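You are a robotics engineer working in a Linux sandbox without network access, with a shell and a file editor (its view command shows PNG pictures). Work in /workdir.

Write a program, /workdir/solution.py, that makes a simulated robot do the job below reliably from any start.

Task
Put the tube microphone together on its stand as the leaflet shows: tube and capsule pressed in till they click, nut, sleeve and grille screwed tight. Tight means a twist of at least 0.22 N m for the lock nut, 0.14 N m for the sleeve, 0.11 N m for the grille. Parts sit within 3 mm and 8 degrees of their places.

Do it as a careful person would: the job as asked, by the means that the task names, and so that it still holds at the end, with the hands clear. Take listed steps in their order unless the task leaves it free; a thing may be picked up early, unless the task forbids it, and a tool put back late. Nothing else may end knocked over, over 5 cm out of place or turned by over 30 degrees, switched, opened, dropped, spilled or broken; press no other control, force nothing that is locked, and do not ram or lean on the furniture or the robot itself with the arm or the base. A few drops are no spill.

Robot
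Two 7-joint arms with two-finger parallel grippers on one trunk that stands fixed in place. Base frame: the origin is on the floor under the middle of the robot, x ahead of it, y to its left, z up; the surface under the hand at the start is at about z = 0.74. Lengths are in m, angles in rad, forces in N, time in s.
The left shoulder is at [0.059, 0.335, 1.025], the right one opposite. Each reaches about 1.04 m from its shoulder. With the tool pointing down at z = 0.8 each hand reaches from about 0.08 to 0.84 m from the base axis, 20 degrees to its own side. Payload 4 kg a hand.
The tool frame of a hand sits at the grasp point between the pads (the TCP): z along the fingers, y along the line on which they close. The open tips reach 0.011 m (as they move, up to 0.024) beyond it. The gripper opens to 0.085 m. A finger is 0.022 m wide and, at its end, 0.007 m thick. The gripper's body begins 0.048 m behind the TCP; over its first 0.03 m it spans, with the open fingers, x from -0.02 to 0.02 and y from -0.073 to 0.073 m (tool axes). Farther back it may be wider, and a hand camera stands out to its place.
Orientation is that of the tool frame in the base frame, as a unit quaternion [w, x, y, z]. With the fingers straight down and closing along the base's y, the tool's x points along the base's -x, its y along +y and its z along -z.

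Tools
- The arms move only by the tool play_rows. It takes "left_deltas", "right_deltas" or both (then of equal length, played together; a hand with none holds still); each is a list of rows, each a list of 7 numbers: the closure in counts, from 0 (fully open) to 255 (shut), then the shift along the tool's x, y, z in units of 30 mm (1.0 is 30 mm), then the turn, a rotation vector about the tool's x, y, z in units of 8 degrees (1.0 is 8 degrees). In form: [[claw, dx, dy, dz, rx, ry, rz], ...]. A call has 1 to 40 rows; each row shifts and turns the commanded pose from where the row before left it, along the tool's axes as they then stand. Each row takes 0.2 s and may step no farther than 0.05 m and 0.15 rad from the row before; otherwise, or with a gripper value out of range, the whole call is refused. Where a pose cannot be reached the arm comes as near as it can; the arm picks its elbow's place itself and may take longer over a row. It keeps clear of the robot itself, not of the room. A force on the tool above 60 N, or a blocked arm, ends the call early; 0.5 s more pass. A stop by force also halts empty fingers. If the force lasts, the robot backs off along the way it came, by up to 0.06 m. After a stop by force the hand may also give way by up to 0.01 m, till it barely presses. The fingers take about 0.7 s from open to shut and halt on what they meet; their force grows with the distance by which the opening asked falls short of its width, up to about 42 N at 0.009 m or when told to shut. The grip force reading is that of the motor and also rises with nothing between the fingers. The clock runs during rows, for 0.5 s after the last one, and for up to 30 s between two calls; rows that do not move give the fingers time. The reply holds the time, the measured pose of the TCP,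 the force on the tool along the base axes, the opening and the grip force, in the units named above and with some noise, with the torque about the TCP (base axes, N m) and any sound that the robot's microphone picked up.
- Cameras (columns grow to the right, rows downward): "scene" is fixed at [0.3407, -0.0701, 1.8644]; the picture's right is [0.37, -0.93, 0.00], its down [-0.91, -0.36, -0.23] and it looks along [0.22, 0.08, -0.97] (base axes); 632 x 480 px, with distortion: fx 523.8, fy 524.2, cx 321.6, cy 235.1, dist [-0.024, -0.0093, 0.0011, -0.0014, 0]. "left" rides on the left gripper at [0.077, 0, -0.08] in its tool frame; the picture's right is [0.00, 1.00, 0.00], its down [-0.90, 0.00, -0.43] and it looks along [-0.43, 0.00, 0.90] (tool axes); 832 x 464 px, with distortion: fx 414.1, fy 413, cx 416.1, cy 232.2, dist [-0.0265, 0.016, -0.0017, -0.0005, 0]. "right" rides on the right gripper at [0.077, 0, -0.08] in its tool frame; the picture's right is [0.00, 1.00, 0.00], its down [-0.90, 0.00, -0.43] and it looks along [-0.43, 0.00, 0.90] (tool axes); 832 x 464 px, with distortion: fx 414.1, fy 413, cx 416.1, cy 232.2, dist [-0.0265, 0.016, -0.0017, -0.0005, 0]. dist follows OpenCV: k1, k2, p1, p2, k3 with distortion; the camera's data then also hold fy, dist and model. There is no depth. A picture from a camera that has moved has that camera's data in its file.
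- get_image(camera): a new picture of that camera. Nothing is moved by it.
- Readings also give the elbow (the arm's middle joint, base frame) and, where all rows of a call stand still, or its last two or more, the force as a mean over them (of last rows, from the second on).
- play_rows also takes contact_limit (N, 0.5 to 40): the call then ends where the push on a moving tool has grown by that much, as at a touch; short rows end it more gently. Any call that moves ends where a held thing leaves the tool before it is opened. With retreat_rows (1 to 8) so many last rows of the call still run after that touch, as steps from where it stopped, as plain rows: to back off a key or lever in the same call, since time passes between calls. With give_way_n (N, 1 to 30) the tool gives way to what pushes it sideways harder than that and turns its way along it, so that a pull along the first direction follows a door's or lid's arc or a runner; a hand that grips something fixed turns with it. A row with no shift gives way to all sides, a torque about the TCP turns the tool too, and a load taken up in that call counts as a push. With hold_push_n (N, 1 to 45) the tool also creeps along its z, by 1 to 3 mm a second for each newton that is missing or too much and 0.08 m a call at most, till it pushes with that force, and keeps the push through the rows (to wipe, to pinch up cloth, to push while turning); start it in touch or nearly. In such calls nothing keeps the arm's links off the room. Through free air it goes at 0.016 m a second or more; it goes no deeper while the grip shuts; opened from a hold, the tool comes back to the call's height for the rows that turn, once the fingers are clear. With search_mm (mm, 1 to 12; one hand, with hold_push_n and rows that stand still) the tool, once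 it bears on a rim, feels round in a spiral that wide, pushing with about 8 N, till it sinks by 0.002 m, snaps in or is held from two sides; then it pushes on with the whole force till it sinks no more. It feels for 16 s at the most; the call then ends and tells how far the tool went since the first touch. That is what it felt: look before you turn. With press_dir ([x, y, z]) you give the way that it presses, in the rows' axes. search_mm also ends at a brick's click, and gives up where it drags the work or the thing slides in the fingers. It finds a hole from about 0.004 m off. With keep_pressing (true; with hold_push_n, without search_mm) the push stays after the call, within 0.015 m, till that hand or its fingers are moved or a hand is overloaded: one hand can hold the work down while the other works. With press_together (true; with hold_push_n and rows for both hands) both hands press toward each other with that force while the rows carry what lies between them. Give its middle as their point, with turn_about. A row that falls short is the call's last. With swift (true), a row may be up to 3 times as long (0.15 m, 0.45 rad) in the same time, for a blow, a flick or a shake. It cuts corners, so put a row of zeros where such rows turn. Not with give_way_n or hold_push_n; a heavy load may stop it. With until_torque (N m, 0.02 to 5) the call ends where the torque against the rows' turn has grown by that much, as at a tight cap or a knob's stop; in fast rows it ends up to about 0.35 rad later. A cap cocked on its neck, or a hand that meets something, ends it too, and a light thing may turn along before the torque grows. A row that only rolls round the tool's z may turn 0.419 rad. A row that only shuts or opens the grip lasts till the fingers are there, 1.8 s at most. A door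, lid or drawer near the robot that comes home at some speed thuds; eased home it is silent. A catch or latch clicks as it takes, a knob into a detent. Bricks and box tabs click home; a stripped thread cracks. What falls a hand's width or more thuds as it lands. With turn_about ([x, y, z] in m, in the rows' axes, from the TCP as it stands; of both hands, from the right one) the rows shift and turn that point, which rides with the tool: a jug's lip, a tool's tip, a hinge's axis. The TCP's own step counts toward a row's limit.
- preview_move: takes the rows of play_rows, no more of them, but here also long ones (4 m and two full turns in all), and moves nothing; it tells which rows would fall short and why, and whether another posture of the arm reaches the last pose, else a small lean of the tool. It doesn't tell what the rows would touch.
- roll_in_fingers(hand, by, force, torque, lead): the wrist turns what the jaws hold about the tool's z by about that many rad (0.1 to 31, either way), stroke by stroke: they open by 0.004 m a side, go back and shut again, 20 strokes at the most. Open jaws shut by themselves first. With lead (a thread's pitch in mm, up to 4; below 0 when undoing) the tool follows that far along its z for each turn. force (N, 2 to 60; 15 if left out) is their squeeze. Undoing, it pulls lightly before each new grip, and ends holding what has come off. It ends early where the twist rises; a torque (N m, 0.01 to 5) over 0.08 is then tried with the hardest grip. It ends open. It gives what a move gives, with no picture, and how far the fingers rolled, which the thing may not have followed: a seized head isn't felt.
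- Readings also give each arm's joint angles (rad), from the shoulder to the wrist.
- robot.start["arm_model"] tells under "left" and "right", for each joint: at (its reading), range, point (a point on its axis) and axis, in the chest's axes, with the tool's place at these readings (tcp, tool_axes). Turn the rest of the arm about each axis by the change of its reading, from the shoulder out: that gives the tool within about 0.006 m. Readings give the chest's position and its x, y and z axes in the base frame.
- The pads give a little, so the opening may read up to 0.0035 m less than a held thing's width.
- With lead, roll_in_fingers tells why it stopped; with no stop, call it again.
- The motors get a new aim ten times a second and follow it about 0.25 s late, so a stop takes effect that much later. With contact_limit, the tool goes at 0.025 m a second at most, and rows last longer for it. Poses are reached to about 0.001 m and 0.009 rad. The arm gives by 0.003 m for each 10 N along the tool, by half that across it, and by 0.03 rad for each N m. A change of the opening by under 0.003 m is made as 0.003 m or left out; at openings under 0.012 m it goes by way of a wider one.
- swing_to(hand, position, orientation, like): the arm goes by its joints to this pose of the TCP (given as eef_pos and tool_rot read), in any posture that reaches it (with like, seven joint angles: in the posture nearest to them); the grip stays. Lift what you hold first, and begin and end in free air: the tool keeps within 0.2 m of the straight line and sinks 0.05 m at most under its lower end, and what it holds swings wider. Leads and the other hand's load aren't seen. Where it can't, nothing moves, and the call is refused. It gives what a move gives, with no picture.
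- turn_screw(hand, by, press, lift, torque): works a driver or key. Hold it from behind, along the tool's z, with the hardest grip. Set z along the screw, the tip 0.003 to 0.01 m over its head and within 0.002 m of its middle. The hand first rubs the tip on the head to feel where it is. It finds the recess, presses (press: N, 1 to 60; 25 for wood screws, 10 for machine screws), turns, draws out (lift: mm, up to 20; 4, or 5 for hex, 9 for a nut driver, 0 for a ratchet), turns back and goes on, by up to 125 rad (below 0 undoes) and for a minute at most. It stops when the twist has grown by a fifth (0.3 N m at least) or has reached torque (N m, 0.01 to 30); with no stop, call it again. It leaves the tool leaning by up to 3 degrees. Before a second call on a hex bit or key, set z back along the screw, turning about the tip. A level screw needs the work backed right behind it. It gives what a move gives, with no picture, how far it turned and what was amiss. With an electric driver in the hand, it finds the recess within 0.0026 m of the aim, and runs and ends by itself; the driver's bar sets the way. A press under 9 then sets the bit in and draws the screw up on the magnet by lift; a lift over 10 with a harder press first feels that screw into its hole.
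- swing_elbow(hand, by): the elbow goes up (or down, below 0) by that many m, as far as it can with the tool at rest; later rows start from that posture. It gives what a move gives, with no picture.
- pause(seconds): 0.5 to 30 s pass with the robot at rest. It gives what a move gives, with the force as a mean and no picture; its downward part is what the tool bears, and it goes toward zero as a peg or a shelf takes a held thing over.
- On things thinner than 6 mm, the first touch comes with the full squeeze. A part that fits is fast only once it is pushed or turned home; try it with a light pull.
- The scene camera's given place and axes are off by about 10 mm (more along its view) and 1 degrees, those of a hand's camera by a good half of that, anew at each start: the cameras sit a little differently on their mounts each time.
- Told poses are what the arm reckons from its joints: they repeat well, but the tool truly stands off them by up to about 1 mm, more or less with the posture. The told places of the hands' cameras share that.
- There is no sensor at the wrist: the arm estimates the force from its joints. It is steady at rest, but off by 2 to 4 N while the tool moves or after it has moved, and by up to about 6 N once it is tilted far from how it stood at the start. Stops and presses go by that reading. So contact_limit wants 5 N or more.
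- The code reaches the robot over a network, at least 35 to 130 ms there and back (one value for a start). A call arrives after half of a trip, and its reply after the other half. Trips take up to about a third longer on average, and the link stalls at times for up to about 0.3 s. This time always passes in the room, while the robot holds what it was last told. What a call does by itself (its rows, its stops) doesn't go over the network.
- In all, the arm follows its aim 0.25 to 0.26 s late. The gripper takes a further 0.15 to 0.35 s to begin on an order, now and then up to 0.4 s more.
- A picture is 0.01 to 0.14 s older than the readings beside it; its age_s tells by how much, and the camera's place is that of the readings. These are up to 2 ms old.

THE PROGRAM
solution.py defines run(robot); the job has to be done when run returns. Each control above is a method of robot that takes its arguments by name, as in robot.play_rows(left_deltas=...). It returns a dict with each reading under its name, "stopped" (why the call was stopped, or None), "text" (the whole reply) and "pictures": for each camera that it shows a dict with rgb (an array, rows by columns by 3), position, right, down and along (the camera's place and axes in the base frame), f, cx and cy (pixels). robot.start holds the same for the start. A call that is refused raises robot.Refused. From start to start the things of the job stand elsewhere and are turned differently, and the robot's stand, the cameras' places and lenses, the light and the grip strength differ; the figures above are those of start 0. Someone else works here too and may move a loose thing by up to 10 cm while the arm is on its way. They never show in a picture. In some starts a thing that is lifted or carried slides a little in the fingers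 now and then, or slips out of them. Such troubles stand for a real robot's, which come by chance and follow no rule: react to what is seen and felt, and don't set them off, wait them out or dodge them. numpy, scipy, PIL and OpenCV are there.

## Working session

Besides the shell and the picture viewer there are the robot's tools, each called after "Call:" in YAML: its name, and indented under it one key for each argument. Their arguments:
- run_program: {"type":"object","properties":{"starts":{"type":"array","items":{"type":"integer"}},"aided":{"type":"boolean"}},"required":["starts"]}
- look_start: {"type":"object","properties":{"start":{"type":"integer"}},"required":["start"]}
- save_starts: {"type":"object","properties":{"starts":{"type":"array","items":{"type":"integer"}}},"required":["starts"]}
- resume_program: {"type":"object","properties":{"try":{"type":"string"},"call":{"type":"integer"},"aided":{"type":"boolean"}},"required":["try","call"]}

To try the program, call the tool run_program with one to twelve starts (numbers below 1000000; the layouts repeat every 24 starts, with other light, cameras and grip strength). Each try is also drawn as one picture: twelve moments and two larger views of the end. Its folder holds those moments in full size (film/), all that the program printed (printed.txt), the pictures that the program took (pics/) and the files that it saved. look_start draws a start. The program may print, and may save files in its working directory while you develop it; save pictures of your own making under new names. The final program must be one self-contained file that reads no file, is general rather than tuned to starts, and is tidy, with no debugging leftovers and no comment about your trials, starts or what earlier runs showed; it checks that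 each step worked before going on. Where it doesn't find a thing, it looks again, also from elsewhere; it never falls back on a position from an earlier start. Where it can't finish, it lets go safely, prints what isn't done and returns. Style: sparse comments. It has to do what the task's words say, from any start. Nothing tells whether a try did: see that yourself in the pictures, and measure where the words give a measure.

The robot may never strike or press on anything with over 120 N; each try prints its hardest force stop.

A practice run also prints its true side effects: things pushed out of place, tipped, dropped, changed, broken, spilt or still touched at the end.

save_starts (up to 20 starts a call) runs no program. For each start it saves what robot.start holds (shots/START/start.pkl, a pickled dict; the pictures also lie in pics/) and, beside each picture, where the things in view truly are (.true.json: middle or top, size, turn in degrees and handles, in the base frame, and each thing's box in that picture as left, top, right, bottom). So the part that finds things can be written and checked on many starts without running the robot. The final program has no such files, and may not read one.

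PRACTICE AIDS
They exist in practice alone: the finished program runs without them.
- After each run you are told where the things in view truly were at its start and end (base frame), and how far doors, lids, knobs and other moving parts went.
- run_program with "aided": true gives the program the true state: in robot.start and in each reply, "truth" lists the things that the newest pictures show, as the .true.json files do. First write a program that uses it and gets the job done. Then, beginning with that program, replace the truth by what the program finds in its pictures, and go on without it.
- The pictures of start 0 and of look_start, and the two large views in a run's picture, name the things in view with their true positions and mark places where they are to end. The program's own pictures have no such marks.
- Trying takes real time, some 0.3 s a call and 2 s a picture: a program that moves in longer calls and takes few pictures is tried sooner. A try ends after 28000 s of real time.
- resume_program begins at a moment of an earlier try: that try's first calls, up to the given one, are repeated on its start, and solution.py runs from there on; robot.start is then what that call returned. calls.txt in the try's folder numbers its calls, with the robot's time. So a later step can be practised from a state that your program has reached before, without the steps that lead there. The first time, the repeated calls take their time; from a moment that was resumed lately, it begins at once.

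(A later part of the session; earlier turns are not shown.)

```bash
cd /workdir; cat src/30_vision.py; cat dev/t106.py dev/t107.py
```

```text
# ---------------------------------------------------------------- seeing

def lookup(image, uv):
    uv = np.asarray(uv, np.float32)
    flat = uv.reshape(-1, 2)
    padded = np.zeros(((len(flat) // 1000 + 1) * 1000, 2), np.float32)
    padded[:len(flat)] = flat
    values = cv2.remap(image, padded.reshape(-1, 1000, 2), None, cv2.INTER_LINEAR)
    return values.reshape(len(padded), -1)[:len(flat)].reshape(uv.shape[:-1] + image.shape[2:])


def blur(image, sigma):
    return cv2.GaussianBlur(image, (0, 0), sigma)


def gradients(image):
    gx, gy = (cv2.Sobel(image, cv2.CV_32F, k, 1 - k, scale=1 / 8) for k in (1, 0))
    return (gx * gx).mean(2), (gy * gy).mean(2), (gx * gy).mean(2)


def doubled(normal):
    return np.c_[normal[:, 0] ** 2 - normal[:, 1] ** 2, 2 * normal[:, 0] * normal[:, 1]]


def ramp(value, low, high):
    return np.clip((value - low) / (high - low), 0, 1)


def paints(rgb, table):
    """How much each pixel looks like each of the colours, going by its ratio to the table's."""
    ratio = np.log((rgb + 4) / (table + 4))
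    light, red, yellow = ratio.mean(2), ratio[..., 0] - ratio[..., 1], ratio[..., 1] - ratio[..., 2]
    plain = ramp(np.abs(red), 0.2, 0.12) * ramp(yellow, 0.3, 0.15)
    cool, glare = ramp(red + 2 * yellow, -0.06, -0.13), ramp(light, 0.3, 0.45)
    maps = {
        BLACK: plain * ramp(light, -0.45, -0.7),
        GREY: plain * np.maximum(ramp(light, -0.35, -0.6), cool) * ramp(light, -1.7, -1.3),
        BRASS: np.maximum(ramp(yellow, 0.25, 0.45) * ramp(red, 0.45, 0.3), glare * 0.7),
        TEAL: ramp(red, -0.15, -0.28),
        RED: ramp(red, 0.3, 0.45),
        WOOD: ramp(np.abs(red - 0.21), 0.12, 0.07) * ramp(np.abs(yellow - 0.22), 0.16, 0.1) * ramp(light, -1, -0.7),
        PALE: np.maximum(plain * cool * ramp(light, -0.9, -0.6), glare),
    }
    maps[MIRROR], maps[BARE] = maps[PALE], 1 - maps[PALE]
    return [(255 * maps[colour]).astype(np.uint8) for colour in sorted(maps)]


class View:
    """A picture with its camera's pose and maps of its sharp edges and its colours."""

    def __init__(self, picture, mount=np.eye(4), blockers=Solids(), table=None):
        axes = np.array([picture["right"], picture["down"], picture["along"]]).T
        self.told = frame(picture["position"], turn(turn_of(axes)))
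        self.tool, self.mount, self.blockers, self.table = self.told @ inv(CAMERA), mount, blockers, table
        self.focal = np.array([picture["f"], picture.get("fy", picture["f"])])
        self.centre = np.array([picture["cx"], picture["cy"]])
        self.lens = np.array(picture.get("dist", np.zeros(5)), float)
        self.rgb = blur(picture["rgb"].astype(np.float32), 0.7)
        self.size = np.array(self.rgb.shape[1::-1])
        xx, yy, xy = gradients(self.rgb)
        broad = gradients(blur(self.rgb, 2.5))
        self.noise = max(float(np.median(np.sqrt(xx + yy))), 0.3)
        sharp = np.maximum(np.sqrt(xx + yy) - np.sqrt(broad[0] + broad[1]), 0)
        self.edgy = sharp ** 2 / (sharp ** 2 + (2 * self.noise + 0.6) ** 2)
        # Edge directions as doubled angles, so that light-dark and dark-light count alike.
        self.field = np.dstack([xx - yy, 2 * xy]) * (self.edgy / (xx + yy + 1e-6))[..., None]
        self.sigma, self.soft, self.paints = None, None, None

    @property
    def pose(self):
        return self.told @ self.mount

    def soft_field(self, sigma):
        if sigma != self.sigma:
            soft = blur(self.field, sigma) * np.hypot(1, sigma / 1.2).astype(np.float32)
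            self.sigma, self.soft = sigma, soft / np.maximum(np.hypot(soft[..., :1], soft[..., 1:]), 1)
        return self.soft

    def table_colour(self):
        points = table_points(0.02, TABLE)
        return np.median(lookup(self.rgb, self.pixels(points[self.visible(points, Solids(), Solids())])), 0)

    def looks_like(self, colour, points):
        self.paints = self.paints or paints(self.rgb, self.table)
        return lookup(self.paints[colour], self.pixels(points)) / np.float32(255)

    def pixels(self, points):
        q = apply(inv(self.pose), points)
        a, b = (q[..., k] / np.maximum(q[..., 2], 1e-3) for k in (0, 1))
        k1, k2, p1, p2 = self.lens[:4]
        rr = np.minimum(a * a + b * b, 2)
        gain = 1 + k1 * rr + k2 * rr * rr
        return np.stack([a * gain + 2 * p1 * a * b + p2 * (rr + 2 * a * a),
                         b * gain + p1 * (rr + 2 * b * b) + 2 * p2 * a * b], -1) * self.focal + self.centre

    def inside(self, uv, border=4):
        return ((uv > border) & (uv < self.size - border)).all(-1)

    def visible(self, points, own, others, margin=-0.2 * MM):
        eye = self.pose[:3, 3]
        keep = np.flatnonzero(self.inside(self.pixels(points)))
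        for solids, grow in ((own, -0.4 * MM), (self.blockers, 1.0 * MM), (others, margin)):
            keep = keep[~solids.hide(points[keep], eye, grow)]
        return keep

    def outline(self, shape, pose, others=Solids()):
        """Visible edge points of a shape: place, pixel, normal in the picture and pixels moved per metre."""
        eye = apply(inv(pose), self.pose[:3, 3])
        sight = unit(shape.edges[:, :3] - eye)
        across = np.cross(shape.edges[:, 3:], sight)
        grazed = np.abs((unit(shape.skin[:, :3] - eye) * shape.skin[:, 3:]).sum(1)) < 0.055
        rows = np.vstack([np.c_[shape.edges[:, :3], unit(across)][norm(across) > 0.15], shape.skin[grazed]])
        points = apply(pose, rows[:, :3])
        keep = self.visible(points, shape.solids.at(pose), others)
        keep = keep[np.argsort(keep * 0.618 % 1)]
        uv, cell = self.pixels(points[keep]), max(shape.step * MM * self.focal[0] / norm(eye), 1.5)
        once = np.unique(np.round(uv / cell) @ (1, 4096), return_index=True)[1]  # edges that coincide count once
        keep, uv = keep[once], uv[once]
        points, normal = points[keep], rows[keep, 3:] @ pose[:3, :3].T
        slope = np.stack([self.pixels(points + 1e-5 * axis) - uv for axis in (X, Y, Z)], 1) / 1e-5
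        run = np.einsum("ni,nik->nk", np.cross(normal, points - self.pose[:3, 3]), slope)
        return points, uv, unit(run[:, ::-1] * [1, -1]), slope

    def nearest_edges(self, uv, normal, reach):
        """Signed distance in pixels to the likeliest edge along each normal, and how much it counts."""
        steps = np.arange(-np.ceil(reach * 2) - 3, np.ceil(reach * 2) + 4) / 2
        line = uv[:, None] + steps[:, None] * normal[:, None]
        side = normal[:, None, ::-1] * [1, -1]
        profile = sum(lookup(self.rgb, line + k * side) for k in (-1, 0, 1)) / 3
        rise = np.sqrt(((profile[:, 2:] - profile[:, :-2]) ** 2).mean(2))
        before, here, after = rise[:, :-2], rise[:, 1:-1], rise[:, 2:]
        where = steps[2:-2] + 0.25 * (before - after) / np.minimum(before - 2 * here + after, -1e-6)
        agree = np.maximum((lookup(self.field, line[:, 2:-2]) * doubled(normal)[:, None]).sum(2), 0) ** 2
        agree *= (here >= before) & (here > after)
        best = (agree * np.sqrt(here) * np.exp(-(steps[2:-2] / reach) ** 2)).argmax(1)
        rows = np.arange(len(uv))
        return np.clip(where[rows, best], -reach - 1, reach + 1), agree[rows, best]


def edge_terms(view, shape, pose, others, reach):
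    """Edge misfits of a shape in a view, their weights, the points, and how a point's shift changes its misfit."""
    points, uv, normal, slope = view.outline(shape, pose, others)
    misfit, weight = view.nearest_edges(uv, normal, reach)
    weight = weight / (1 + (misfit / (0.6 * reach)) ** 2) ** 2
    return misfit, weight, points, np.einsum("nik,nk->ni", slope, normal)


def levers(points, pull, about):
    """Change of each misfit for a shift along, and a turn about, the axes of a frame."""
    return np.c_[pull @ about[:3, :3], np.cross(points - about[:3, 3], pull) @ about[:3, :3]]


def refine(shape, pose, views, spread, about=None, others=Solids(), reaches=(3, 2, 2, 1.5, 1.5)):
    """Fits a pose to the edges. spread tells how far it may be off along and about the axes of a frame."""
    about = frame(pose[:3, 3]) if about is None else about
    spread = np.asarray(spread, float)
    first, step, support = inv(about) @ pose, np.zeros(6), 0.0
    for reach in reaches:
        terms = [edge_terms(view, shape, pose, others, reach) for view in views]
        misfit, weight, points, pull = (np.concatenate(column) for column in zip(*terms))
        lever = levers(points, pull, about @ frame(step[:3] * spread[:3])) * spread
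        step += np.linalg.solve((lever.T * weight) @ lever + np.eye(6), (lever.T * weight) @ misfit - step)
        pose = about @ nudge(step * spread) @ first
        support = weight.sum() / (len(weight) + 10) / shape.contrast
    return pose, support


def grid(reach, step, axes=(X, Y)):
    line = np.arange(-round(reach / step), round(reach / step) + 1) * step
    return np.array(list(itertools.product(line, repeat=len(axes)))) @ np.array(axes)


def sample(count, most):
    """At most so many evenly spread indices, and how many each stands for."""
    return np.linspace(0, count - 1, min(most, count)).astype(int), max(count / most, 1)


def edge_scores(view, shape, pose, shifts, others, sigma, most=160):
    """For each shift of the pose, how well the picture's edges agree with the shape's, summed; and their count."""
    points, _, normal, _ = view.outline(shape, pose, others)
    pick, share = sample(len(points), most)
    found = lookup(view.soft_field(sigma), view.pixels(points[pick] + shifts[:, None]))
    return np.einsum("snk,nk->s", found, doubled(normal[pick])) * share, len(points)


def peaks(shape, poses, views, shifts, others=Solids(), sigma=1.5, most=160, count=3):
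    """The best few of the poses with their shifts, each some way from the others, and their scores."""
    scores = []
    for pose in poses:
        sums, counts = zip(*(edge_scores(view, shape, pose, shifts, others, sigma, most) for view in views))
        scores.append(sum(sums) / (sum(counts) + 10))
    scores, found = np.array(scores), []
    marks = (shape.edges if len(shape.edges) else shape.skin)[:, :3]
    marks = marks[sample(len(marks), 8)[0]]
    marks = np.array([apply(pose, marks) for pose in poses])[:, None] + shifts[:, None]
    while len(found) < count and scores.max() > -1:
        k, j = np.unravel_index(scores.argmax(), scores.shape)
        found.append((shifted(poses[k], shifts[j]), scores[k, j]))
        scores[norm(marks - marks[k, j]).max(-1) < 2.1 * MM] = -1
    return found


def seek(*arguments, **options):
    return peaks(*arguments, **options, count=1)[0]


def turned_about(pose, point, angles):
    return [frame(point) @ spin(Z, angle) @ frame(-point) @ pose for angle in angles]


def unblocked(view):
    view = copy.copy(view)
    view.blockers = Solids()
    return view


def find_fingers(views):
    """Roughly how a hand's camera sits, from where its views have the open fingers against the table."""
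    fingers, shifts = pads(OPEN), grid(28 * MM, 2 * MM, (Z,))[:, None] + grid(16 * MM, MM)
    scores = np.zeros(shifts.shape[:2])
    for view, (k, layer) in itertools.product(map(unblocked, views), enumerate(shifts)):
        trial = view, fingers, view.tool, -layer @ view.pose[:3, :3].T, Solids()
        scores[k] += edge_scores(*trial, 3)[0] * colour_scores(*trial)[0]
    return views[0].mount @ frame(shifts.reshape(-1, 3)[scores.argmax()])


def calibrate(views, base, mount):
    """How a hand's camera truly sits, from its views of the open fingers and of the stand base.

    Each view may be a little off by itself, as the arm's told poses are.
    Also gives the base's pose, and how well it fits in all the views and in the last.
    """
    shape, fingers, errors = SHAPES["base"], pads(OPEN), np.zeros((len(views), 6))
    views, bare = [copy.copy(view) for view in views], [unblocked(view) for view in views]
    for view in views:
        view.mount = mount
    base = seek(shape, [base], views, grid(0.036, 0.002), sigma=4)[0]
    turns = turned_about(base, apply(base, X * DISC * MM), np.arange(120) * 3 * DEG)
    base = seek(shape, turns, views, grid(0.002, 0.002), sigma=3, most=600)[0]
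    spread = np.r_[0.02, 0.02, 0.001, 2e-4, 2e-4, 0.2, np.repeat([0.008, 0.012] + [4e-4, 6e-4] * len(views), 3)]
    for reach in (8, 8, 6, 4, 3, 2, 2, 1.5, 1.5, 1.5):
        level = np.r_[0, 0, TABLE - base[2, 3], np.cross(base[:3, 2], Z)[:2], 0]
        right = np.r_[level, -mount[:3, 3], -turn_of(mount[:3, :3]), -errors.ravel()] / spread
        normal, supports = np.eye(len(spread)), []
        for k, (view, open_view) in enumerate(zip(views, bare)):
            view.mount, open_view.mount = mount @ nudge(errors[k]), mount
            for seen, thing, pose in ((open_view, fingers, view.tool), (view, shape, base)):
                misfit, weight, points, pull = edge_terms(seen, thing, pose, Solids(), reach)
                lever = np.zeros((len(misfit), 2 + len(views), 6))
                lever[:, 1] = -levers(points, pull, seen.pose)
                if thing is shape:
                    lever[:, 0], lever[:, 2 + k] = levers(points, pull, frame(base[:3, 3])), lever[:, 1]
                    supports.append((weight.sum(), len(weight) + 3))
                else:
                    weight = weight / len(views)
                lever = lever.reshape(-1, len(spread)) * spread
                normal, right = normal + (lever.T * weight) @ lever, right + (lever.T * weight) @ misfit
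        step = (np.linalg.solve(normal, right) * spread).reshape(-1, 6)
        base = frame(base[:3, 3] + step[0, :3], turn(step[0, 3:]) @ base[:3, :3])
        mount, errors = mount @ nudge(step[1]), errors + step[2:]
    agreeing, count = np.transpose(supports)
    return mount, base, agreeing.sum() / count.sum(), agreeing[-1] / count[-1]
from t105 import *
from t18 import fingers, save
class J(Scout):
    def __init__(s): s.bench=Bench()
BASE={'042_start504':(0.680,0.024,169),'042_start509':(0.711,0.147,95),'042_start514':(0.647,0.102,-92),'042_start519':(0.639,0.243,-97),'042_start523':(0.647,0.126,-174),'042_start512':(0.526,0.227,90)}
TRUE={'042_start504':(0.697,0.097),'042_start509':(0.785,0.156),'042_start514':(0.574,0.103),'042_start519':(0.567,0.255),'042_start523':(0.641,0.199),'042_start512':(0.600,0.229)}
def setup(r):
    x,y,t=BASE[r]; base=P(x,y,TABLE,t+90)@frame((-DISC*MM,0,0)); F=pics(r); cf=f'/tmp/cal_{r}.pkl'
    if not os.path.exists(cf):
        M={}
        for side,(a,b) in (('left',(0,9)),('right',(3,6))):
            own=[V(f) for f in F[a:a+3]]; table=np.median([v.table_colour() for v in own],0); near=[V(f) for f in F[b:b+3]]
            for v in own+near: v.table=table; v.blockers=fingers(v,OPEN)
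            m=calibrate(own,base,find_fingers(own))[0]; m,bb,s,_=calibrate(near,base,m); M[side]=(m,table,bb)
        pickle.dump(M,open(cf,'wb'))
    M=pickle.load(open(cf,'rb')); j=J(); j.bench.missing=set(); j.bench.poses['base']=base
    for n in PARTS: j.bench.fitted[n]=PARTS[n].seat
    return j,M,F
def views(F,M,w=0.026):
    out=[]
    for f in F:
        side=f.split('_')[-1][:-4]; v=V(f,M[side][0]); v.table=M[side][1]; v.blockers=fingers(v,w); out.append(v)
    return out
def judge(j,vs):
    j.sight_base(vs[:1],'filter')
    for v in vs: j.register(v,'filter')
    for askew in (False,True):
        s=j.sight_seated('filter',vs,askew); off=inv(j.bench.seat('filter'))@s.pose
        print('    ',askew,show(off),'mid',(apply(off,PARTS['filter'].middle)[:2]/MM).round(1),f'{s.support:.2f}')
if __name__=='__main__':
  for r in BASE:
    j,M,F=setup(r); print(r,'true',(apply(inv(j.bench.seat('filter')),np.r_[TRUE[r],0.86])[:2]/MM).round(1))
    judge(j,views(F[-2:],M))
    if '512' in r:
        j,M,F=setup(r); judge(j,views([f for f in F if '/392_' in f or '/398_' in f],M,0.021))
from t18 import *
import t106
from t106 import J
cases=[]
for r in sorted(glob.glob('/workdir/runs/03[5-9]*')+glob.glob('/workdir/runs/04[01]*')):
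    r=os.path.basename(r)
    if not os.path.exists(rundir(r)+'/log.txt'): continue
    L=open(rundir(r)+'/log.txt').read().split('\n')
    idx=[k for k,l in enumerate(L) if 'seated filter' in l and l.endswith('2 False')]
    if not idx: continue
    calls=[int(l.split()[0][1:]) for l in L[:idx[-1]] if l.startswith('#') and 'get_image' in l][-2:]
    s=pickle.load(open(sorted(glob.glob(rundir(r)+'/state_*filter*'))[-1],'rb')); b=Bench(); vars(b).update(s['bench']); H={h['side']:h for h in s['hands']}
    b.poses.pop('filter',None); b.fitted['filter']=PARTS['filter'].seat; j=J(); j.bench=b
    w=float([l for l in L[:idx[-1]] if ' w=' in l][-1].split(' w=')[1].split()[0])
    vs=[hview(r,n,H,w) for n in calls]
    j.sight_base(vs[:1],'filter')
    for v in vs: j.register(v,'filter')
    cases.append((r,b,vs))
for r in t106.BASE:
    for pick in ([None,('/392_','/398_')] if '512' in r else [None]):
        j,M,F=t106.setup(r); vs=t106.views(F[-2:] if not pick else [f for f in F if any(p in f for p in pick)],M,0.021 if pick else 0.026)
        j.sight_base(vs[:1],'filter')
        for v in vs: j.register(v,'filter')
        cases.append((r,j.bench,vs))
out=[]
for r,b,vs in cases:
    out.append((r,vars(b),[dict(rgb=v.raw,told=v.told,mount=v.mount,table=v.table,blockers=vars(v.blockers),focal=v.focal,centre=v.centre,lens=v.lens) for v in vs]))
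pickle.dump(out,open('/tmp/fcases.pkl','wb')); print(len(out))
```

```bash
cd /workdir; cat dev/t105.py; sed -n 1,60p dev/t18.py; grep -n "filter" src/20_shapes.py src/35_find.py src/40_arm.py
```

```text
from common import *
def V(f,mount=np.eye(4)):
    d=json.load(open(f[:-3]+'json')); d['rgb']=np.array(Image.open(f).convert('RGB')); v=View(d,mount); v.raw=d['rgb']; return v
def pics(r): return sorted((f for f in glob.glob(rundir(r)+'/pics/*.png') if '/000_' not in f),key=lambda f:int(os.path.basename(f).split('_')[0]))
if __name__=='__main__':
  for r in sys.argv[1:]:
    F=pics(r)[-6:]; T=[V(f).tool for f in F]; print(r,[os.path.basename(f)[:-4] for f in F])
    for t in T[:3]: print('    ',show(t))
    print('   release',show(backed(T[3],-0.05)), ' rel to hover', ((backed(T[3],-0.05)[:3,3]-T[2][:3,3])/MM).round(1), 'rot',(turn_of(T[2][:3,:3].T@T[3][:3,:3])/DEG).round(1))
    print('   ',' '.join(l.split()[-1][:4]+':'+l.split()[1] for l in open(rundir(r)+'/calls.txt').readlines()[-28:]))
from common import *
def fingers(v,w):
    half,tip=w/2,fingertip(w)
    hand=Solids.one(frame((0,0,-0.063)),(0.02,half/2+0.052,0.015))
    for side in (1,-1):
        hand += Solids.one(frame((0, side * (half + 0.0035), tip - 0.0188)), (0.011, 0.0035, 0.0188))
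        hand += Solids.one(frame((0, side * (half + 0.008), tip - 0.027)), (0.008, 0.007, 0.014))
        hand += Solids.one(frame((0, side * (half + 0.018), tip - 0.052)), (0.016, 0.019, 0.014))
    return hand.at(v.tool)
def load(r,tag):
    s=pickle.load(open(sorted(glob.glob(f'{rundir(r)}/state_*{tag}*.pkl'))[0],'rb')); b=Bench(); vars(b).update(s['bench']); return b,{h['side']:h for h in s['hands']}
def hview(r,n,H,w=None):
    side=[l.split()[2] for l in open(rundir(r)+'/log.txt') if l.startswith(f'#{n} ')][0]
    v=runview(r,n,H[side]['mount']); v.table=H[side]['table']
    if w is not None: v.blockers=fingers(v,w)
    return v
def save(ims,c,name='a'):
    ims=ims+[ims[0]*0]*(-len(ims)%c); cv2.imwrite(f'/workdir/pics/{name}.png',np.vstack([np.hstack(ims[k:k+c]) for k in range(0,len(ims),c)])[...,::-1])
if __name__=='__main__':
    b,H=load('025_start36','mount'); ims=[]
    for n in (65,67,69,72):
        v=hview('025_start36',n,H,0.054)
        im=(255*(np.clip(v.raw,0,255)/255.)**0.5).astype(np.uint8)[130:464,170:620]
        ims.append(cv2.resize(im,None,fx=2,fy=2,interpolation=cv2.INTER_CUBIC))
    save(ims,2)
src/20_shapes.py:141:PIECES = {"mount": (CUP, np.eye(4), 60, EYE), "filter": (GAUZE, SCREEN, 90, STEM)}
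src/20_shapes.py:172:    "filter": Shape(3).join(STEM, np.eye(4)).join(GAUZE, SCREEN).solid((0, 0, 0), (47, 47, 4), True, SCREEN, opaque=False),
src/35_find.py:128:def filter_guesses(pose, view, others, likely):
src/35_find.py:129:    """Poses of the held filter: its rim tells where the screen is, the stem's shoulder how it has swung about there."""
```

```bash
cd /workdir; cat src/40_arm.py
```

```text
# ---------------------------------------------------------------- arms

OPEN = 0.085
CAMERA = frame((0.077, 0, -0.08), turn(Y * -25.5 * DEG) @ turn(Z * 90 * DEG))
DOWN = turn(Y * np.pi)
ROOM = (Solids.one(frame((0, 0, 0.6)), (0.14, 0.38, 0.34))            # the trunk
        + Solids.one(frame((1.4, 0, 1)), (0.41, 2, 1))                 # the wall, at its nearest
        + Solids.one(frame((1.4, 0, 1.6)), (0.46, 2, 0.51))            # the panels on it
        + Solids.one(frame((0.7, -1.1, 0.45)), (0.6, 0.5, 0.5)))       # the shelf beside the table


def rotations(axis, angle):
    k = np.cross(np.eye(3), axis)
    angle = np.asarray(angle)[..., None, None]
    return np.eye(3) + np.sin(angle) * k + (1 - np.cos(angle)) * (k @ k)


def times(matrix, vector):
    return (matrix @ np.asarray(vector)[..., None])[..., 0]


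def dot(a, b):
    return (a * b).sum(-1)


def wrapped(angle):
    return (angle + np.pi) % (2 * np.pi) - np.pi


def angle_about(axis, a, b):
    return np.arctan2(dot(np.cross(a, b), axis), dot(a, b) - dot(a, axis) * dot(b, axis))


def angle_giving(m, axis, u, value, sign):
    """The turn of u about the axis after which its dot product with m has the value."""
    fixed = dot(m, axis) * dot(u, axis)
    a, b = dot(m, u) - fixed, dot(m, np.cross(axis, u))
    ratio = (value - fixed) / np.hypot(a, b)
    return wrapped(np.arctan2(b, a) + sign * np.arccos(np.where(np.abs(ratio) <= 1, ratio, np.nan)))


class Chain:
    """Kinematics of one arm."""
    SWIVELS = np.repeat(np.linspace(-2.1, 2.1, 15), 2)
    FLIPS = np.tile([1, -1], 15)

    def __init__(self, start, side):
        model = start["arm_model"][side]
        moved = frame(start["chest position"], turn(turn_of(np.array(start["chest axes"]).T)))
        self.points, self.axes, self.limits = np.zeros((7, 3)), np.zeros((7, 3)), np.array(model["range"])
        for j, (point, axis, angle) in enumerate(zip(model["point"], unit(model["axis"]), model["at"])):
            self.points[j], self.axes[j] = apply(moved, point), moved[:3, :3] @ axis
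            moved = moved @ frame(point) @ spin(axis, -angle) @ frame(-np.array(point))
        self.tool = moved @ frame(model["tcp"], turn(turn_of(np.array(model["tool_axes"]).T)))
        self.shoulder = self.points[0] + self.axes[0] * dot(self.points[1] - self.points[0], self.axes[0])
        self.wrist = apply(inv(self.tool), self.points[5])

    def forward(self, q):
        """Tool poses and joint places for postures."""
        axes, shift, joints = np.eye(3), np.zeros(q.shape[:-1] + (3,)), []
        for j in range(7):
            joints.append(times(axes, self.points[j]) + shift)
            axes = axes @ rotations(self.axes[j], q[..., j])
            shift = joints[-1] - times(axes, self.points[j])
        tool = np.zeros(q.shape[:-1] + (4, 4))
        tool[..., :3, :3], tool[..., :3, 3] = axes @ self.tool[:3, :3], times(axes, self.tool[:3, 3]) + shift
        tool[..., 3, 3] = 1
        return tool, np.stack(joints, -2)

    def inverse(self, tools):
        """For each tool pose one posture for each elbow swivel and wrist flip; nan where there is none."""
        p, a = self.points, self.axes
        aim = (times(tools[..., :3, :3], self.wrist) + tools[..., :3, 3] - self.shoulder)[..., None, :]
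        swivel = rotations(a[2], self.SWIVELS)
        fore, upper = p[5] - p[3], p[3] - p[2] - times(swivel.swapaxes(1, 2), self.shoulder - p[2])
        q4 = angle_giving(upper, a[3], fore, (dot(aim, aim) - dot(fore, fore) - dot(upper, upper)) / 2, 1)
        elbow = swivel @ rotations(a[3], q4)
        reach = times(elbow, fore) + times(swivel, upper)
        q2 = angle_giving(Z, a[1], reach, aim[..., 2], np.sign(a[1, 1]))
        q1 = angle_about(a[0], times(rotations(a[1], q2), reach), aim)
        arm = rotations(a[0], q1) @ rotations(a[1], q2) @ elbow
        rest = arm.swapaxes(-1, -2) @ (tools[..., None, :3, :3] @ self.tool[:3, :3].T)
        last = times(rest, a[6])
        q6 = angle_giving(a[4], a[5], a[6], dot(last, a[4]), self.FLIPS)
        q5 = angle_about(a[4], times(rotations(a[5], q6), a[6]), last)
        roll = (rotations(a[4], q5) @ rotations(a[5], q6)).swapaxes(-1, -2) @ rest
        q7 = angle_about(a[6], a[5], times(roll, a[5]))
        return np.stack(np.broadcast_arrays(q1, q2, self.SWIVELS, q4, q5, q6, q7), -1)

    def bent(self, q, places):
        """Postures near the given ones that bring the TCP to the places."""
        for _ in range(6):
            tools = self.forward(q[:, None] + np.vstack([np.zeros(7), 1e-4 * np.eye(7)]))[0][..., :3, 3]
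            slope = (tools[:, 1:] - tools[:, :1]) / 1e-4
            pull = np.linalg.solve(slope.swapaxes(1, 2) @ slope + 1e-3 * np.eye(3), (places - tools[:, 0])[..., None])
            q = np.clip(q + np.clip((slope @ pull)[..., 0], -0.4, 0.4), *(self.limits + [0.15, -0.15]).T)
        return q

    def strain(self, q):
        """How awkward postures are: near a limit, stretched out or with the wrist in line."""
        room = np.minimum(q - self.limits[:, 0], self.limits[:, 1] - q)
        cost = (np.maximum(0.5 - room, 0) ** 2).sum(-1) * 8 + 0.15 * q[..., 2] ** 2
        cost += 3 * np.maximum(0.8 - q[..., 3], 0) + 2 * np.maximum(0.3 - np.abs(q[..., 5]), 0)
        return np.where(room.min(-1) > 0.13, cost, np.inf)


def gripper_balls(width):
    """Balls (x, y, z, radius) that cover the gripper with its camera; the first 24 are the pads."""
    half, tip = width / MM / 2, fingertip(width) / MM
    balls = [(x, side * (half + 3.5), tip - z, 3.5) for side in (1, -1) for x in (-7.5, 0, 7.5) for z in (3.5, 11, 20, 32)]
    for side in (1, -1):
        balls += [(0, side * (half + 8), tip - z, 8.5) for z in (22, 32)]
        balls += [(x, side * (half + 13), tip - 47, 12) for x in (-5, 5)]
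        balls += [(0, side * (half + 22), tip - 58, 16), (0, side * (half / 2 + 32), -68, 22), (0, side * 26, -68, 23)]
        balls += [(62, side * 22, -160, 40)]
    balls += [(0, 0, -70, 24), (0, 0, -104, 44), (0, 0, -135, 46), (85, 0, -92, 32), (70, 0, -125, 32)]
    balls += [(0, 0, z, 54) for z in (-175, -220, -265, -310)]
    return np.array(balls) * MM


def spread_over(tools, balls):
    return np.einsum("...ij,nj->...ni", tools[..., :3, :3], balls[:, :3]) + tools[..., None, :3, 3]


def link(a, b, radius):
    along = unit(b - a)
    across = unit(np.cross(along, np.eye(3)[np.abs(along).argmin()]))
    pose = frame((a + b) / 2, np.array([across, np.cross(along, across), along]).T)
    return Solids.one(pose, (radius, radius, norm(b - a) / 2 + radius * 0.8), True)


def between(a, b, step):
    return np.linspace(a, b, int(np.abs(b - a).max() / step) + 2)


class Hand:
    """One arm with its gripper and camera. Poses are in the frame in which its pictures are told."""

    def __init__(self, robot, side):
        self.robot, self.side, self.reading = robot, side, robot.start
        self.chain = Chain(robot.start, side)
        self.mount, self.table, self.offsets = np.eye(4), None, []
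        self.asked, self.sounds = OPEN, ""
        self.cargo, self.grasp, self.load = None, None, np.zeros((0, 4))
        self.held, self.gripped, self.down = None, None, None
        self.note_offset(robot.start["pictures"][side])
        self.other, self.aim, self.doubt = None, self.told(), 1

    def note_offset(self, picture):
        self.offsets.append(picture["position"] - apply(self.told(), CAMERA[:3, 3]))

    def read(self, name):
        return np.array(self.reading[f"{self.side}_{name}"])

    def told(self):
        return frame(self.read("eef_pos"), Rotation.from_quat(np.roll(self.read("tool_rot"), -1)).as_matrix())

    @property
    def pose(self):
        return shifted(self.told(), np.mean(self.offsets, 0))

    @property
    def posture(self):
        return self.read("joint angles")

    @property
    def width(self):
        return float(np.clip(self.read("gripper_width"), 0, OPEN))

    def call(self, control, **arguments):
        try:
            self.reading = self.other.reading = getattr(self.robot, control)(**arguments)
        except self.robot.Refused as refusal:
            raise Trouble(f"{control} was refused: {refusal}") from None
        self.sounds = self.other.sounds = f"{self.sounds}{self.reading.get('heard') or ''}"
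        return self.reading

    def take(self, name, grasp, pose):
        """Notes that the fingers have shut on a part with this pose; they bring it to their middle."""
        self.cargo, self.grasp, self.held = name, grasp, inv(self.pose) @ pose
        self.held[1, 3] -= apply(self.held, PARTS[name].middle)[1]
        self.gripped, self.down = self.held, -self.pose[2, :3]
        points = SHAPES[name].points
        points = points[np.unique(np.round(points / 0.02), axis=0, return_index=True)[1]]
        self.load = np.c_[apply(self.held, points), np.full(len(points), 4 * MM)]

    def holds(self, width):
        return self.read("gripper_force") > 1.2 and abs(self.width + MM - width) < 4.5 * MM

    def let_go(self, opening):
        self.cargo, self.load = None, np.zeros((0, 4))
        self.grip(opening)

    def solids(self):
        joints, pose, half = self.chain.forward(self.posture)[1], self.pose, self.width / 2
        tip = fingertip(self.width)
        hand = Solids.one(frame((0, 0, -0.063)), (0.02, half / 2 + 0.052, 0.015))
        hand += Solids.one(frame((0.065, 0, -0.15)), (0.04, 0.05, 0.045))
        for side in (1, -1):
            hand += Solids.one(frame((0, side * (half + 0.0035), tip - 0.0188)), (0.011, 0.0035, 0.0188))
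            hand += Solids.one(frame((0, side * (half + 0.008), tip - 0.027)), (0.008, 0.007, 0.014))
            hand += Solids.one(frame((0, side * (half + 0.018), tip - 0.052)), (0.016, 0.019, 0.014))
        arm = link(joints[1], joints[3], 0.06) + link(joints[3], joints[5], 0.05)
        return hand.at(pose) + arm + link(joints[5], apply(pose, (0, 0, -0.115)), 0.046)

    def camera_solid(self):
        return Solids.one(self.pose @ frame((0.085, 0, -0.092)), (0.025, 0.025, 0.025))

    # ------------------------------------------------------------ planning

    def arm_gap(self, joints, solids):
        """Least distance of upper arm and forearm from the solids, the other shoulder and the table."""
        solids += Solids.one(frame(self.other.chain.shoulder + 0.1 * Z), (0.11, 0.11, 0.22), True)
        shares = np.linspace(0, 1, 6)[:, None]
        elbow = joints[..., None, 3, :]
        points = np.concatenate([elbow + (joints[..., None, 1, :] - elbow) * shares[:4],
                                 elbow + (joints[..., None, 5, :] - elbow) * shares], -2)
        return np.minimum(solids.distance(points), points[..., 2] - TABLE - 0.01).min(-1) - 0.06

    def gap(self, q, solids):
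        """Least distance of arm, gripper and load from the solids and from what may lie on the table."""
        tools, joints = self.chain.forward(q)
        balls = np.vstack([gripper_balls(self.width)[::-1][:30], gripper_balls(self.width)[:24:4], self.load])
        points = spread_over(tools, balls)
        hand = np.minimum(solids.distance(points), points[..., 2] - TABLE - 0.005) - balls[:, 3]
        return np.minimum(hand.min(-1), self.arm_gap(joints, solids))

    def rate(self, paths, solids):
        """Cost of each straight path of tool poses, and the best posture in which to start it."""
        q = self.chain.inverse(paths)
        cost = self.chain.strain(q).max(1)
        jump = np.nan_to_num(np.abs(np.diff(q, axis=1)).max((1, 3), initial=0), nan=9)
        cost += np.where(jump < 1.0, jump, np.inf) + 0.06 * np.nan_to_num(np.abs(q[:, 0] - self.posture)).sum(-1)
        order = np.argsort(cost, axis=1)[:, :5]
        cost = np.take_along_axis(cost, order, 1)
        q = np.take_along_axis(q, order[:, None, :, None], 2).swapaxes(1, 2)
        live = np.isfinite(cost)
        gap = self.arm_gap(self.chain.forward(q[live][:, [0, -1]])[1], solids).min(1)
        cost[live] += np.where(gap > 0.015, 25 * np.maximum(0.06 - gap, 0), np.inf)
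        best = cost.argmin(1)
        return cost[np.arange(len(cost)), best], q[np.arange(len(cost)), best, 0]

    def route(self, goal, solids):
        """Postures from here to the goal between which the joints can go straight."""
        ends = np.array([self.posture, goal])
        near_ends = self.gap(ends, solids) - 0.003

        def free(a, b):
            q = between(a, b, 0.04)
            away = np.abs(q[:, None] - ends).max(2)
            return (self.gap(q, solids) > np.minimum((near_ends + 0.04 * away).min(1), 0.025)).all()

        def shortened(path):
            short, at = [], 0
            while at < len(path) - 1:
                at = next(j for j in range(len(path) - 1, at, -1) if j == at + 1 or free(path[at], path[j]))
                short.append(path[at])
            return short

        if free(*ends):
            return [goal]
        shares = np.array([0.06, 0.28, 0.5, 0.72, 0.94])[:, None]
        a, b = self.chain.forward(ends)[0][:, :3, 3]
        for lift, back in sorted(itertools.product((0, 0.025, 0.05, 0.08, 0.12, 0.18), (0, 0.06, 0.12)), key=sum):
            places = a + (b - a) * shares + Z * lift - X * back * np.sin(np.pi * shares)
            path = [ends[0], *self.chain.bent(ends[0] + (ends[1] - ends[0]) * shares, places), goal]
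            if all(map(free, path, path[1:])):
                return shortened(path)
        chance = np.random.default_rng(0)
        trees = [[[ends[0]]], [[ends[1]]]]
        for k in range(1500):
            own, far = trees[k % 2], trees[1 - k % 2]
            wish = ends[0] + (ends[1] - ends[0]) * chance.uniform(-0.1, 1.1, 7) + chance.normal(0, 0.3 + k / 1500, 7)
            wish = np.clip(wish - np.eye(7)[1] * chance.uniform(0, 0.4), *(self.chain.limits + [0.2, -0.2]).T)
            branch = min(own, key=lambda path: norm(path[-1] - wish))
            wish = branch[-1] + (wish - branch[-1]) * min(1, chance.uniform(0.3, 2) / norm(wish - branch[-1]))
            if not free(branch[-1], wish):
                continue
            own.append(branch + [wish])
            meeting = min(far, key=lambda path: norm(path[-1] - wish))
            if free(wish, meeting[-1]):
                return shortened((own[-1] + meeting[::-1])[::-1 if k % 2 else 1])
        raise Unreachable(f"no free way for the {self.side} arm")

    # ------------------------------------------------------------ moving

    def swing(self, tools, postures):
        """To the last of the poses by the joints; where that is refused, halfway and on, or through all of them."""
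        pose, half = tools[-1], len(tools) // 2
        place = pose[:3, 3] - np.mean(self.offsets, 0)
        try:
            reply = self.call("swing_to", hand=self.side, position=place.tolist(), like=postures[-1].tolist(),
                              orientation=np.roll(Rotation.from_matrix(pose[:3, :3]).as_quat(), 1).tolist())
        except Trouble:
            if half < 4:
                return self.move(pose)
            self.swing(tools[:half + 1], postures[:half + 1])
            return self.swing(tools[half:], postures[half:])
        self.aim, self.doubt = frame(place, pose[:3, :3]), 0
        if reply["stopped"]:
            self.lose_aim()
            raise Trouble(f"the {self.side} arm was stopped: {reply['stopped']}")

    def travel(self, pose, posture, solids):
        """Goes by the joints, in legs that each keep the tool near a straight line."""
        corners = [self.posture] + self.route(posture, solids)
        for a, b in zip(corners, corners[1:]):
            q = between(a, b, 0.05)
            tools = self.chain.forward(q)[0]
            if b is corners[-1]:
                tools[-1] = pose
            at = 0
            while at < len(q) - 1:
                to = next(j for j in range(len(q) - 1, at, -1) if self.near_line(tools[at:j + 1, :3, 3]))
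                self.swing(tools[at:to + 1], q[at:to + 1])
                at = to

    @staticmethod
    def near_line(points):
        stray = norm(points - np.linspace(points[0], points[-1], len(points))).max()
        return stray < 0.15 and points[:, 2].min() > points[[0, -1], 2].min() - 0.03

    def lose_aim(self):
        self.aim, self.doubt = self.told(), 0.5

    def play(self, steps, widths=None, **options):
        """Plays steps (shift and turn, in the tool's axes) and keeps track of the pose that is commanded."""
        widths = np.clip(widths or [self.asked] * len(steps), 0, OPEN)
        rows = np.c_[np.round(255 * (1 - widths / OPEN)), np.array(steps) / np.repeat([0.03, 8 * DEG], 3)]
        reply = self.call("play_rows", **{f"{self.side}_deltas": (rows.round(6) + 0).tolist()}, **options)
        self.asked = widths[-1]
        for step in steps:
            self.aim = self.aim @ nudge(step)
        astray = apart(self.aim, self.told())[0] > 3 * MM
        if reply["stopped"] or "hold_push_n" in options or astray and self.doubt > 0.4:
            self.lose_aim()
        elif np.any(steps) and not astray:
            self.aim = part_way(self.aim, self.told(), self.doubt)
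            self.doubt /= 1 + self.doubt
        return reply

    def steps_to(self, goal, step):
        here = shifted(self.aim, np.mean(self.offsets, 0))
        way, twist = goal[:3, 3] - here[:3, 3], turn_of(here[:3, :3].T @ goal[:3, :3])
        count = int(np.clip(np.ceil(max(norm(way) / step, norm(twist) / 0.1)), 1, 38))
        return [np.r_[way @ here[:3, :3] @ turn(twist * k / count), twist] / count for k in range(count)]

    def slide(self, goal, step=0.02, **options):
        """Straight to a pose; tells why it was stopped, if it was."""
        return self.play(self.steps_to(goal, step), **options)["stopped"]

    def sink(self, depth, limit, sway=0.0):
        """Lowers the commanded pose, swaying it round on the way, and keeps track of it even if the tool cannot follow."""
        rows = np.arange(int(np.clip(np.ceil(depth / MM), 1, 38)) + 1)
        path = np.c_[sway * np.cos(rows), sway * np.sin(rows), -depth * rows / rows[-1]]
        path[[0, -1], :2], self.doubt = 0, 0
        self.play([np.r_[step @ self.aim[:3, :3], 0, 0, 0] for step in np.diff(path, axis=0)], contact_limit=limit)

    def move(self, goal, step=0.02, within=3 * MM):
        """Straight to a pose through free air."""
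        off, askew = apart(self.pose, goal)
        if off < min(within, MM) and askew < 0.015:
            return
        stopped, aim = self.slide(goal, step, contact_limit=10), goal
        for _ in range(4):
            if stopped or apart(self.pose, goal)[0] < within:
                break
            aim = shifted(aim, 0.4 * np.clip(goal[:3, 3] - self.pose[:3, 3], -2 * MM, 2 * MM))
            stopped = self.slide(aim, contact_limit=10)
        off, askew = apart(self.pose, goal)
        if stopped:
            raise Trouble(f"the {self.side} hand did not get to its place: {stopped}")
        if off > max(within, 3 * MM) or askew > 0.05:
            raise Unreachable(f"the {self.side} hand cannot reach its place")

    def grip(self, width):
        if abs(np.clip(width, 0, OPEN) - self.asked) > 0.3 * MM or width > self.width + 3 * MM:
            for _ in range(2):  # a bounce on the pads or a late start ends the call early
                stopped = self.play([np.zeros(6)], [width])["stopped"]
                if not stopped and (abs(self.width - self.asked) < 2 * MM or self.read("gripper_force") > 1.2):
                    break

    def picture(self):
        picture = self.robot.get_image(camera=self.side)["pictures"][self.side]
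        self.note_offset(picture)
        return View(picture, self.mount, self.solids() + self.other.solids() + self.other.camera_solid(), self.table)
```

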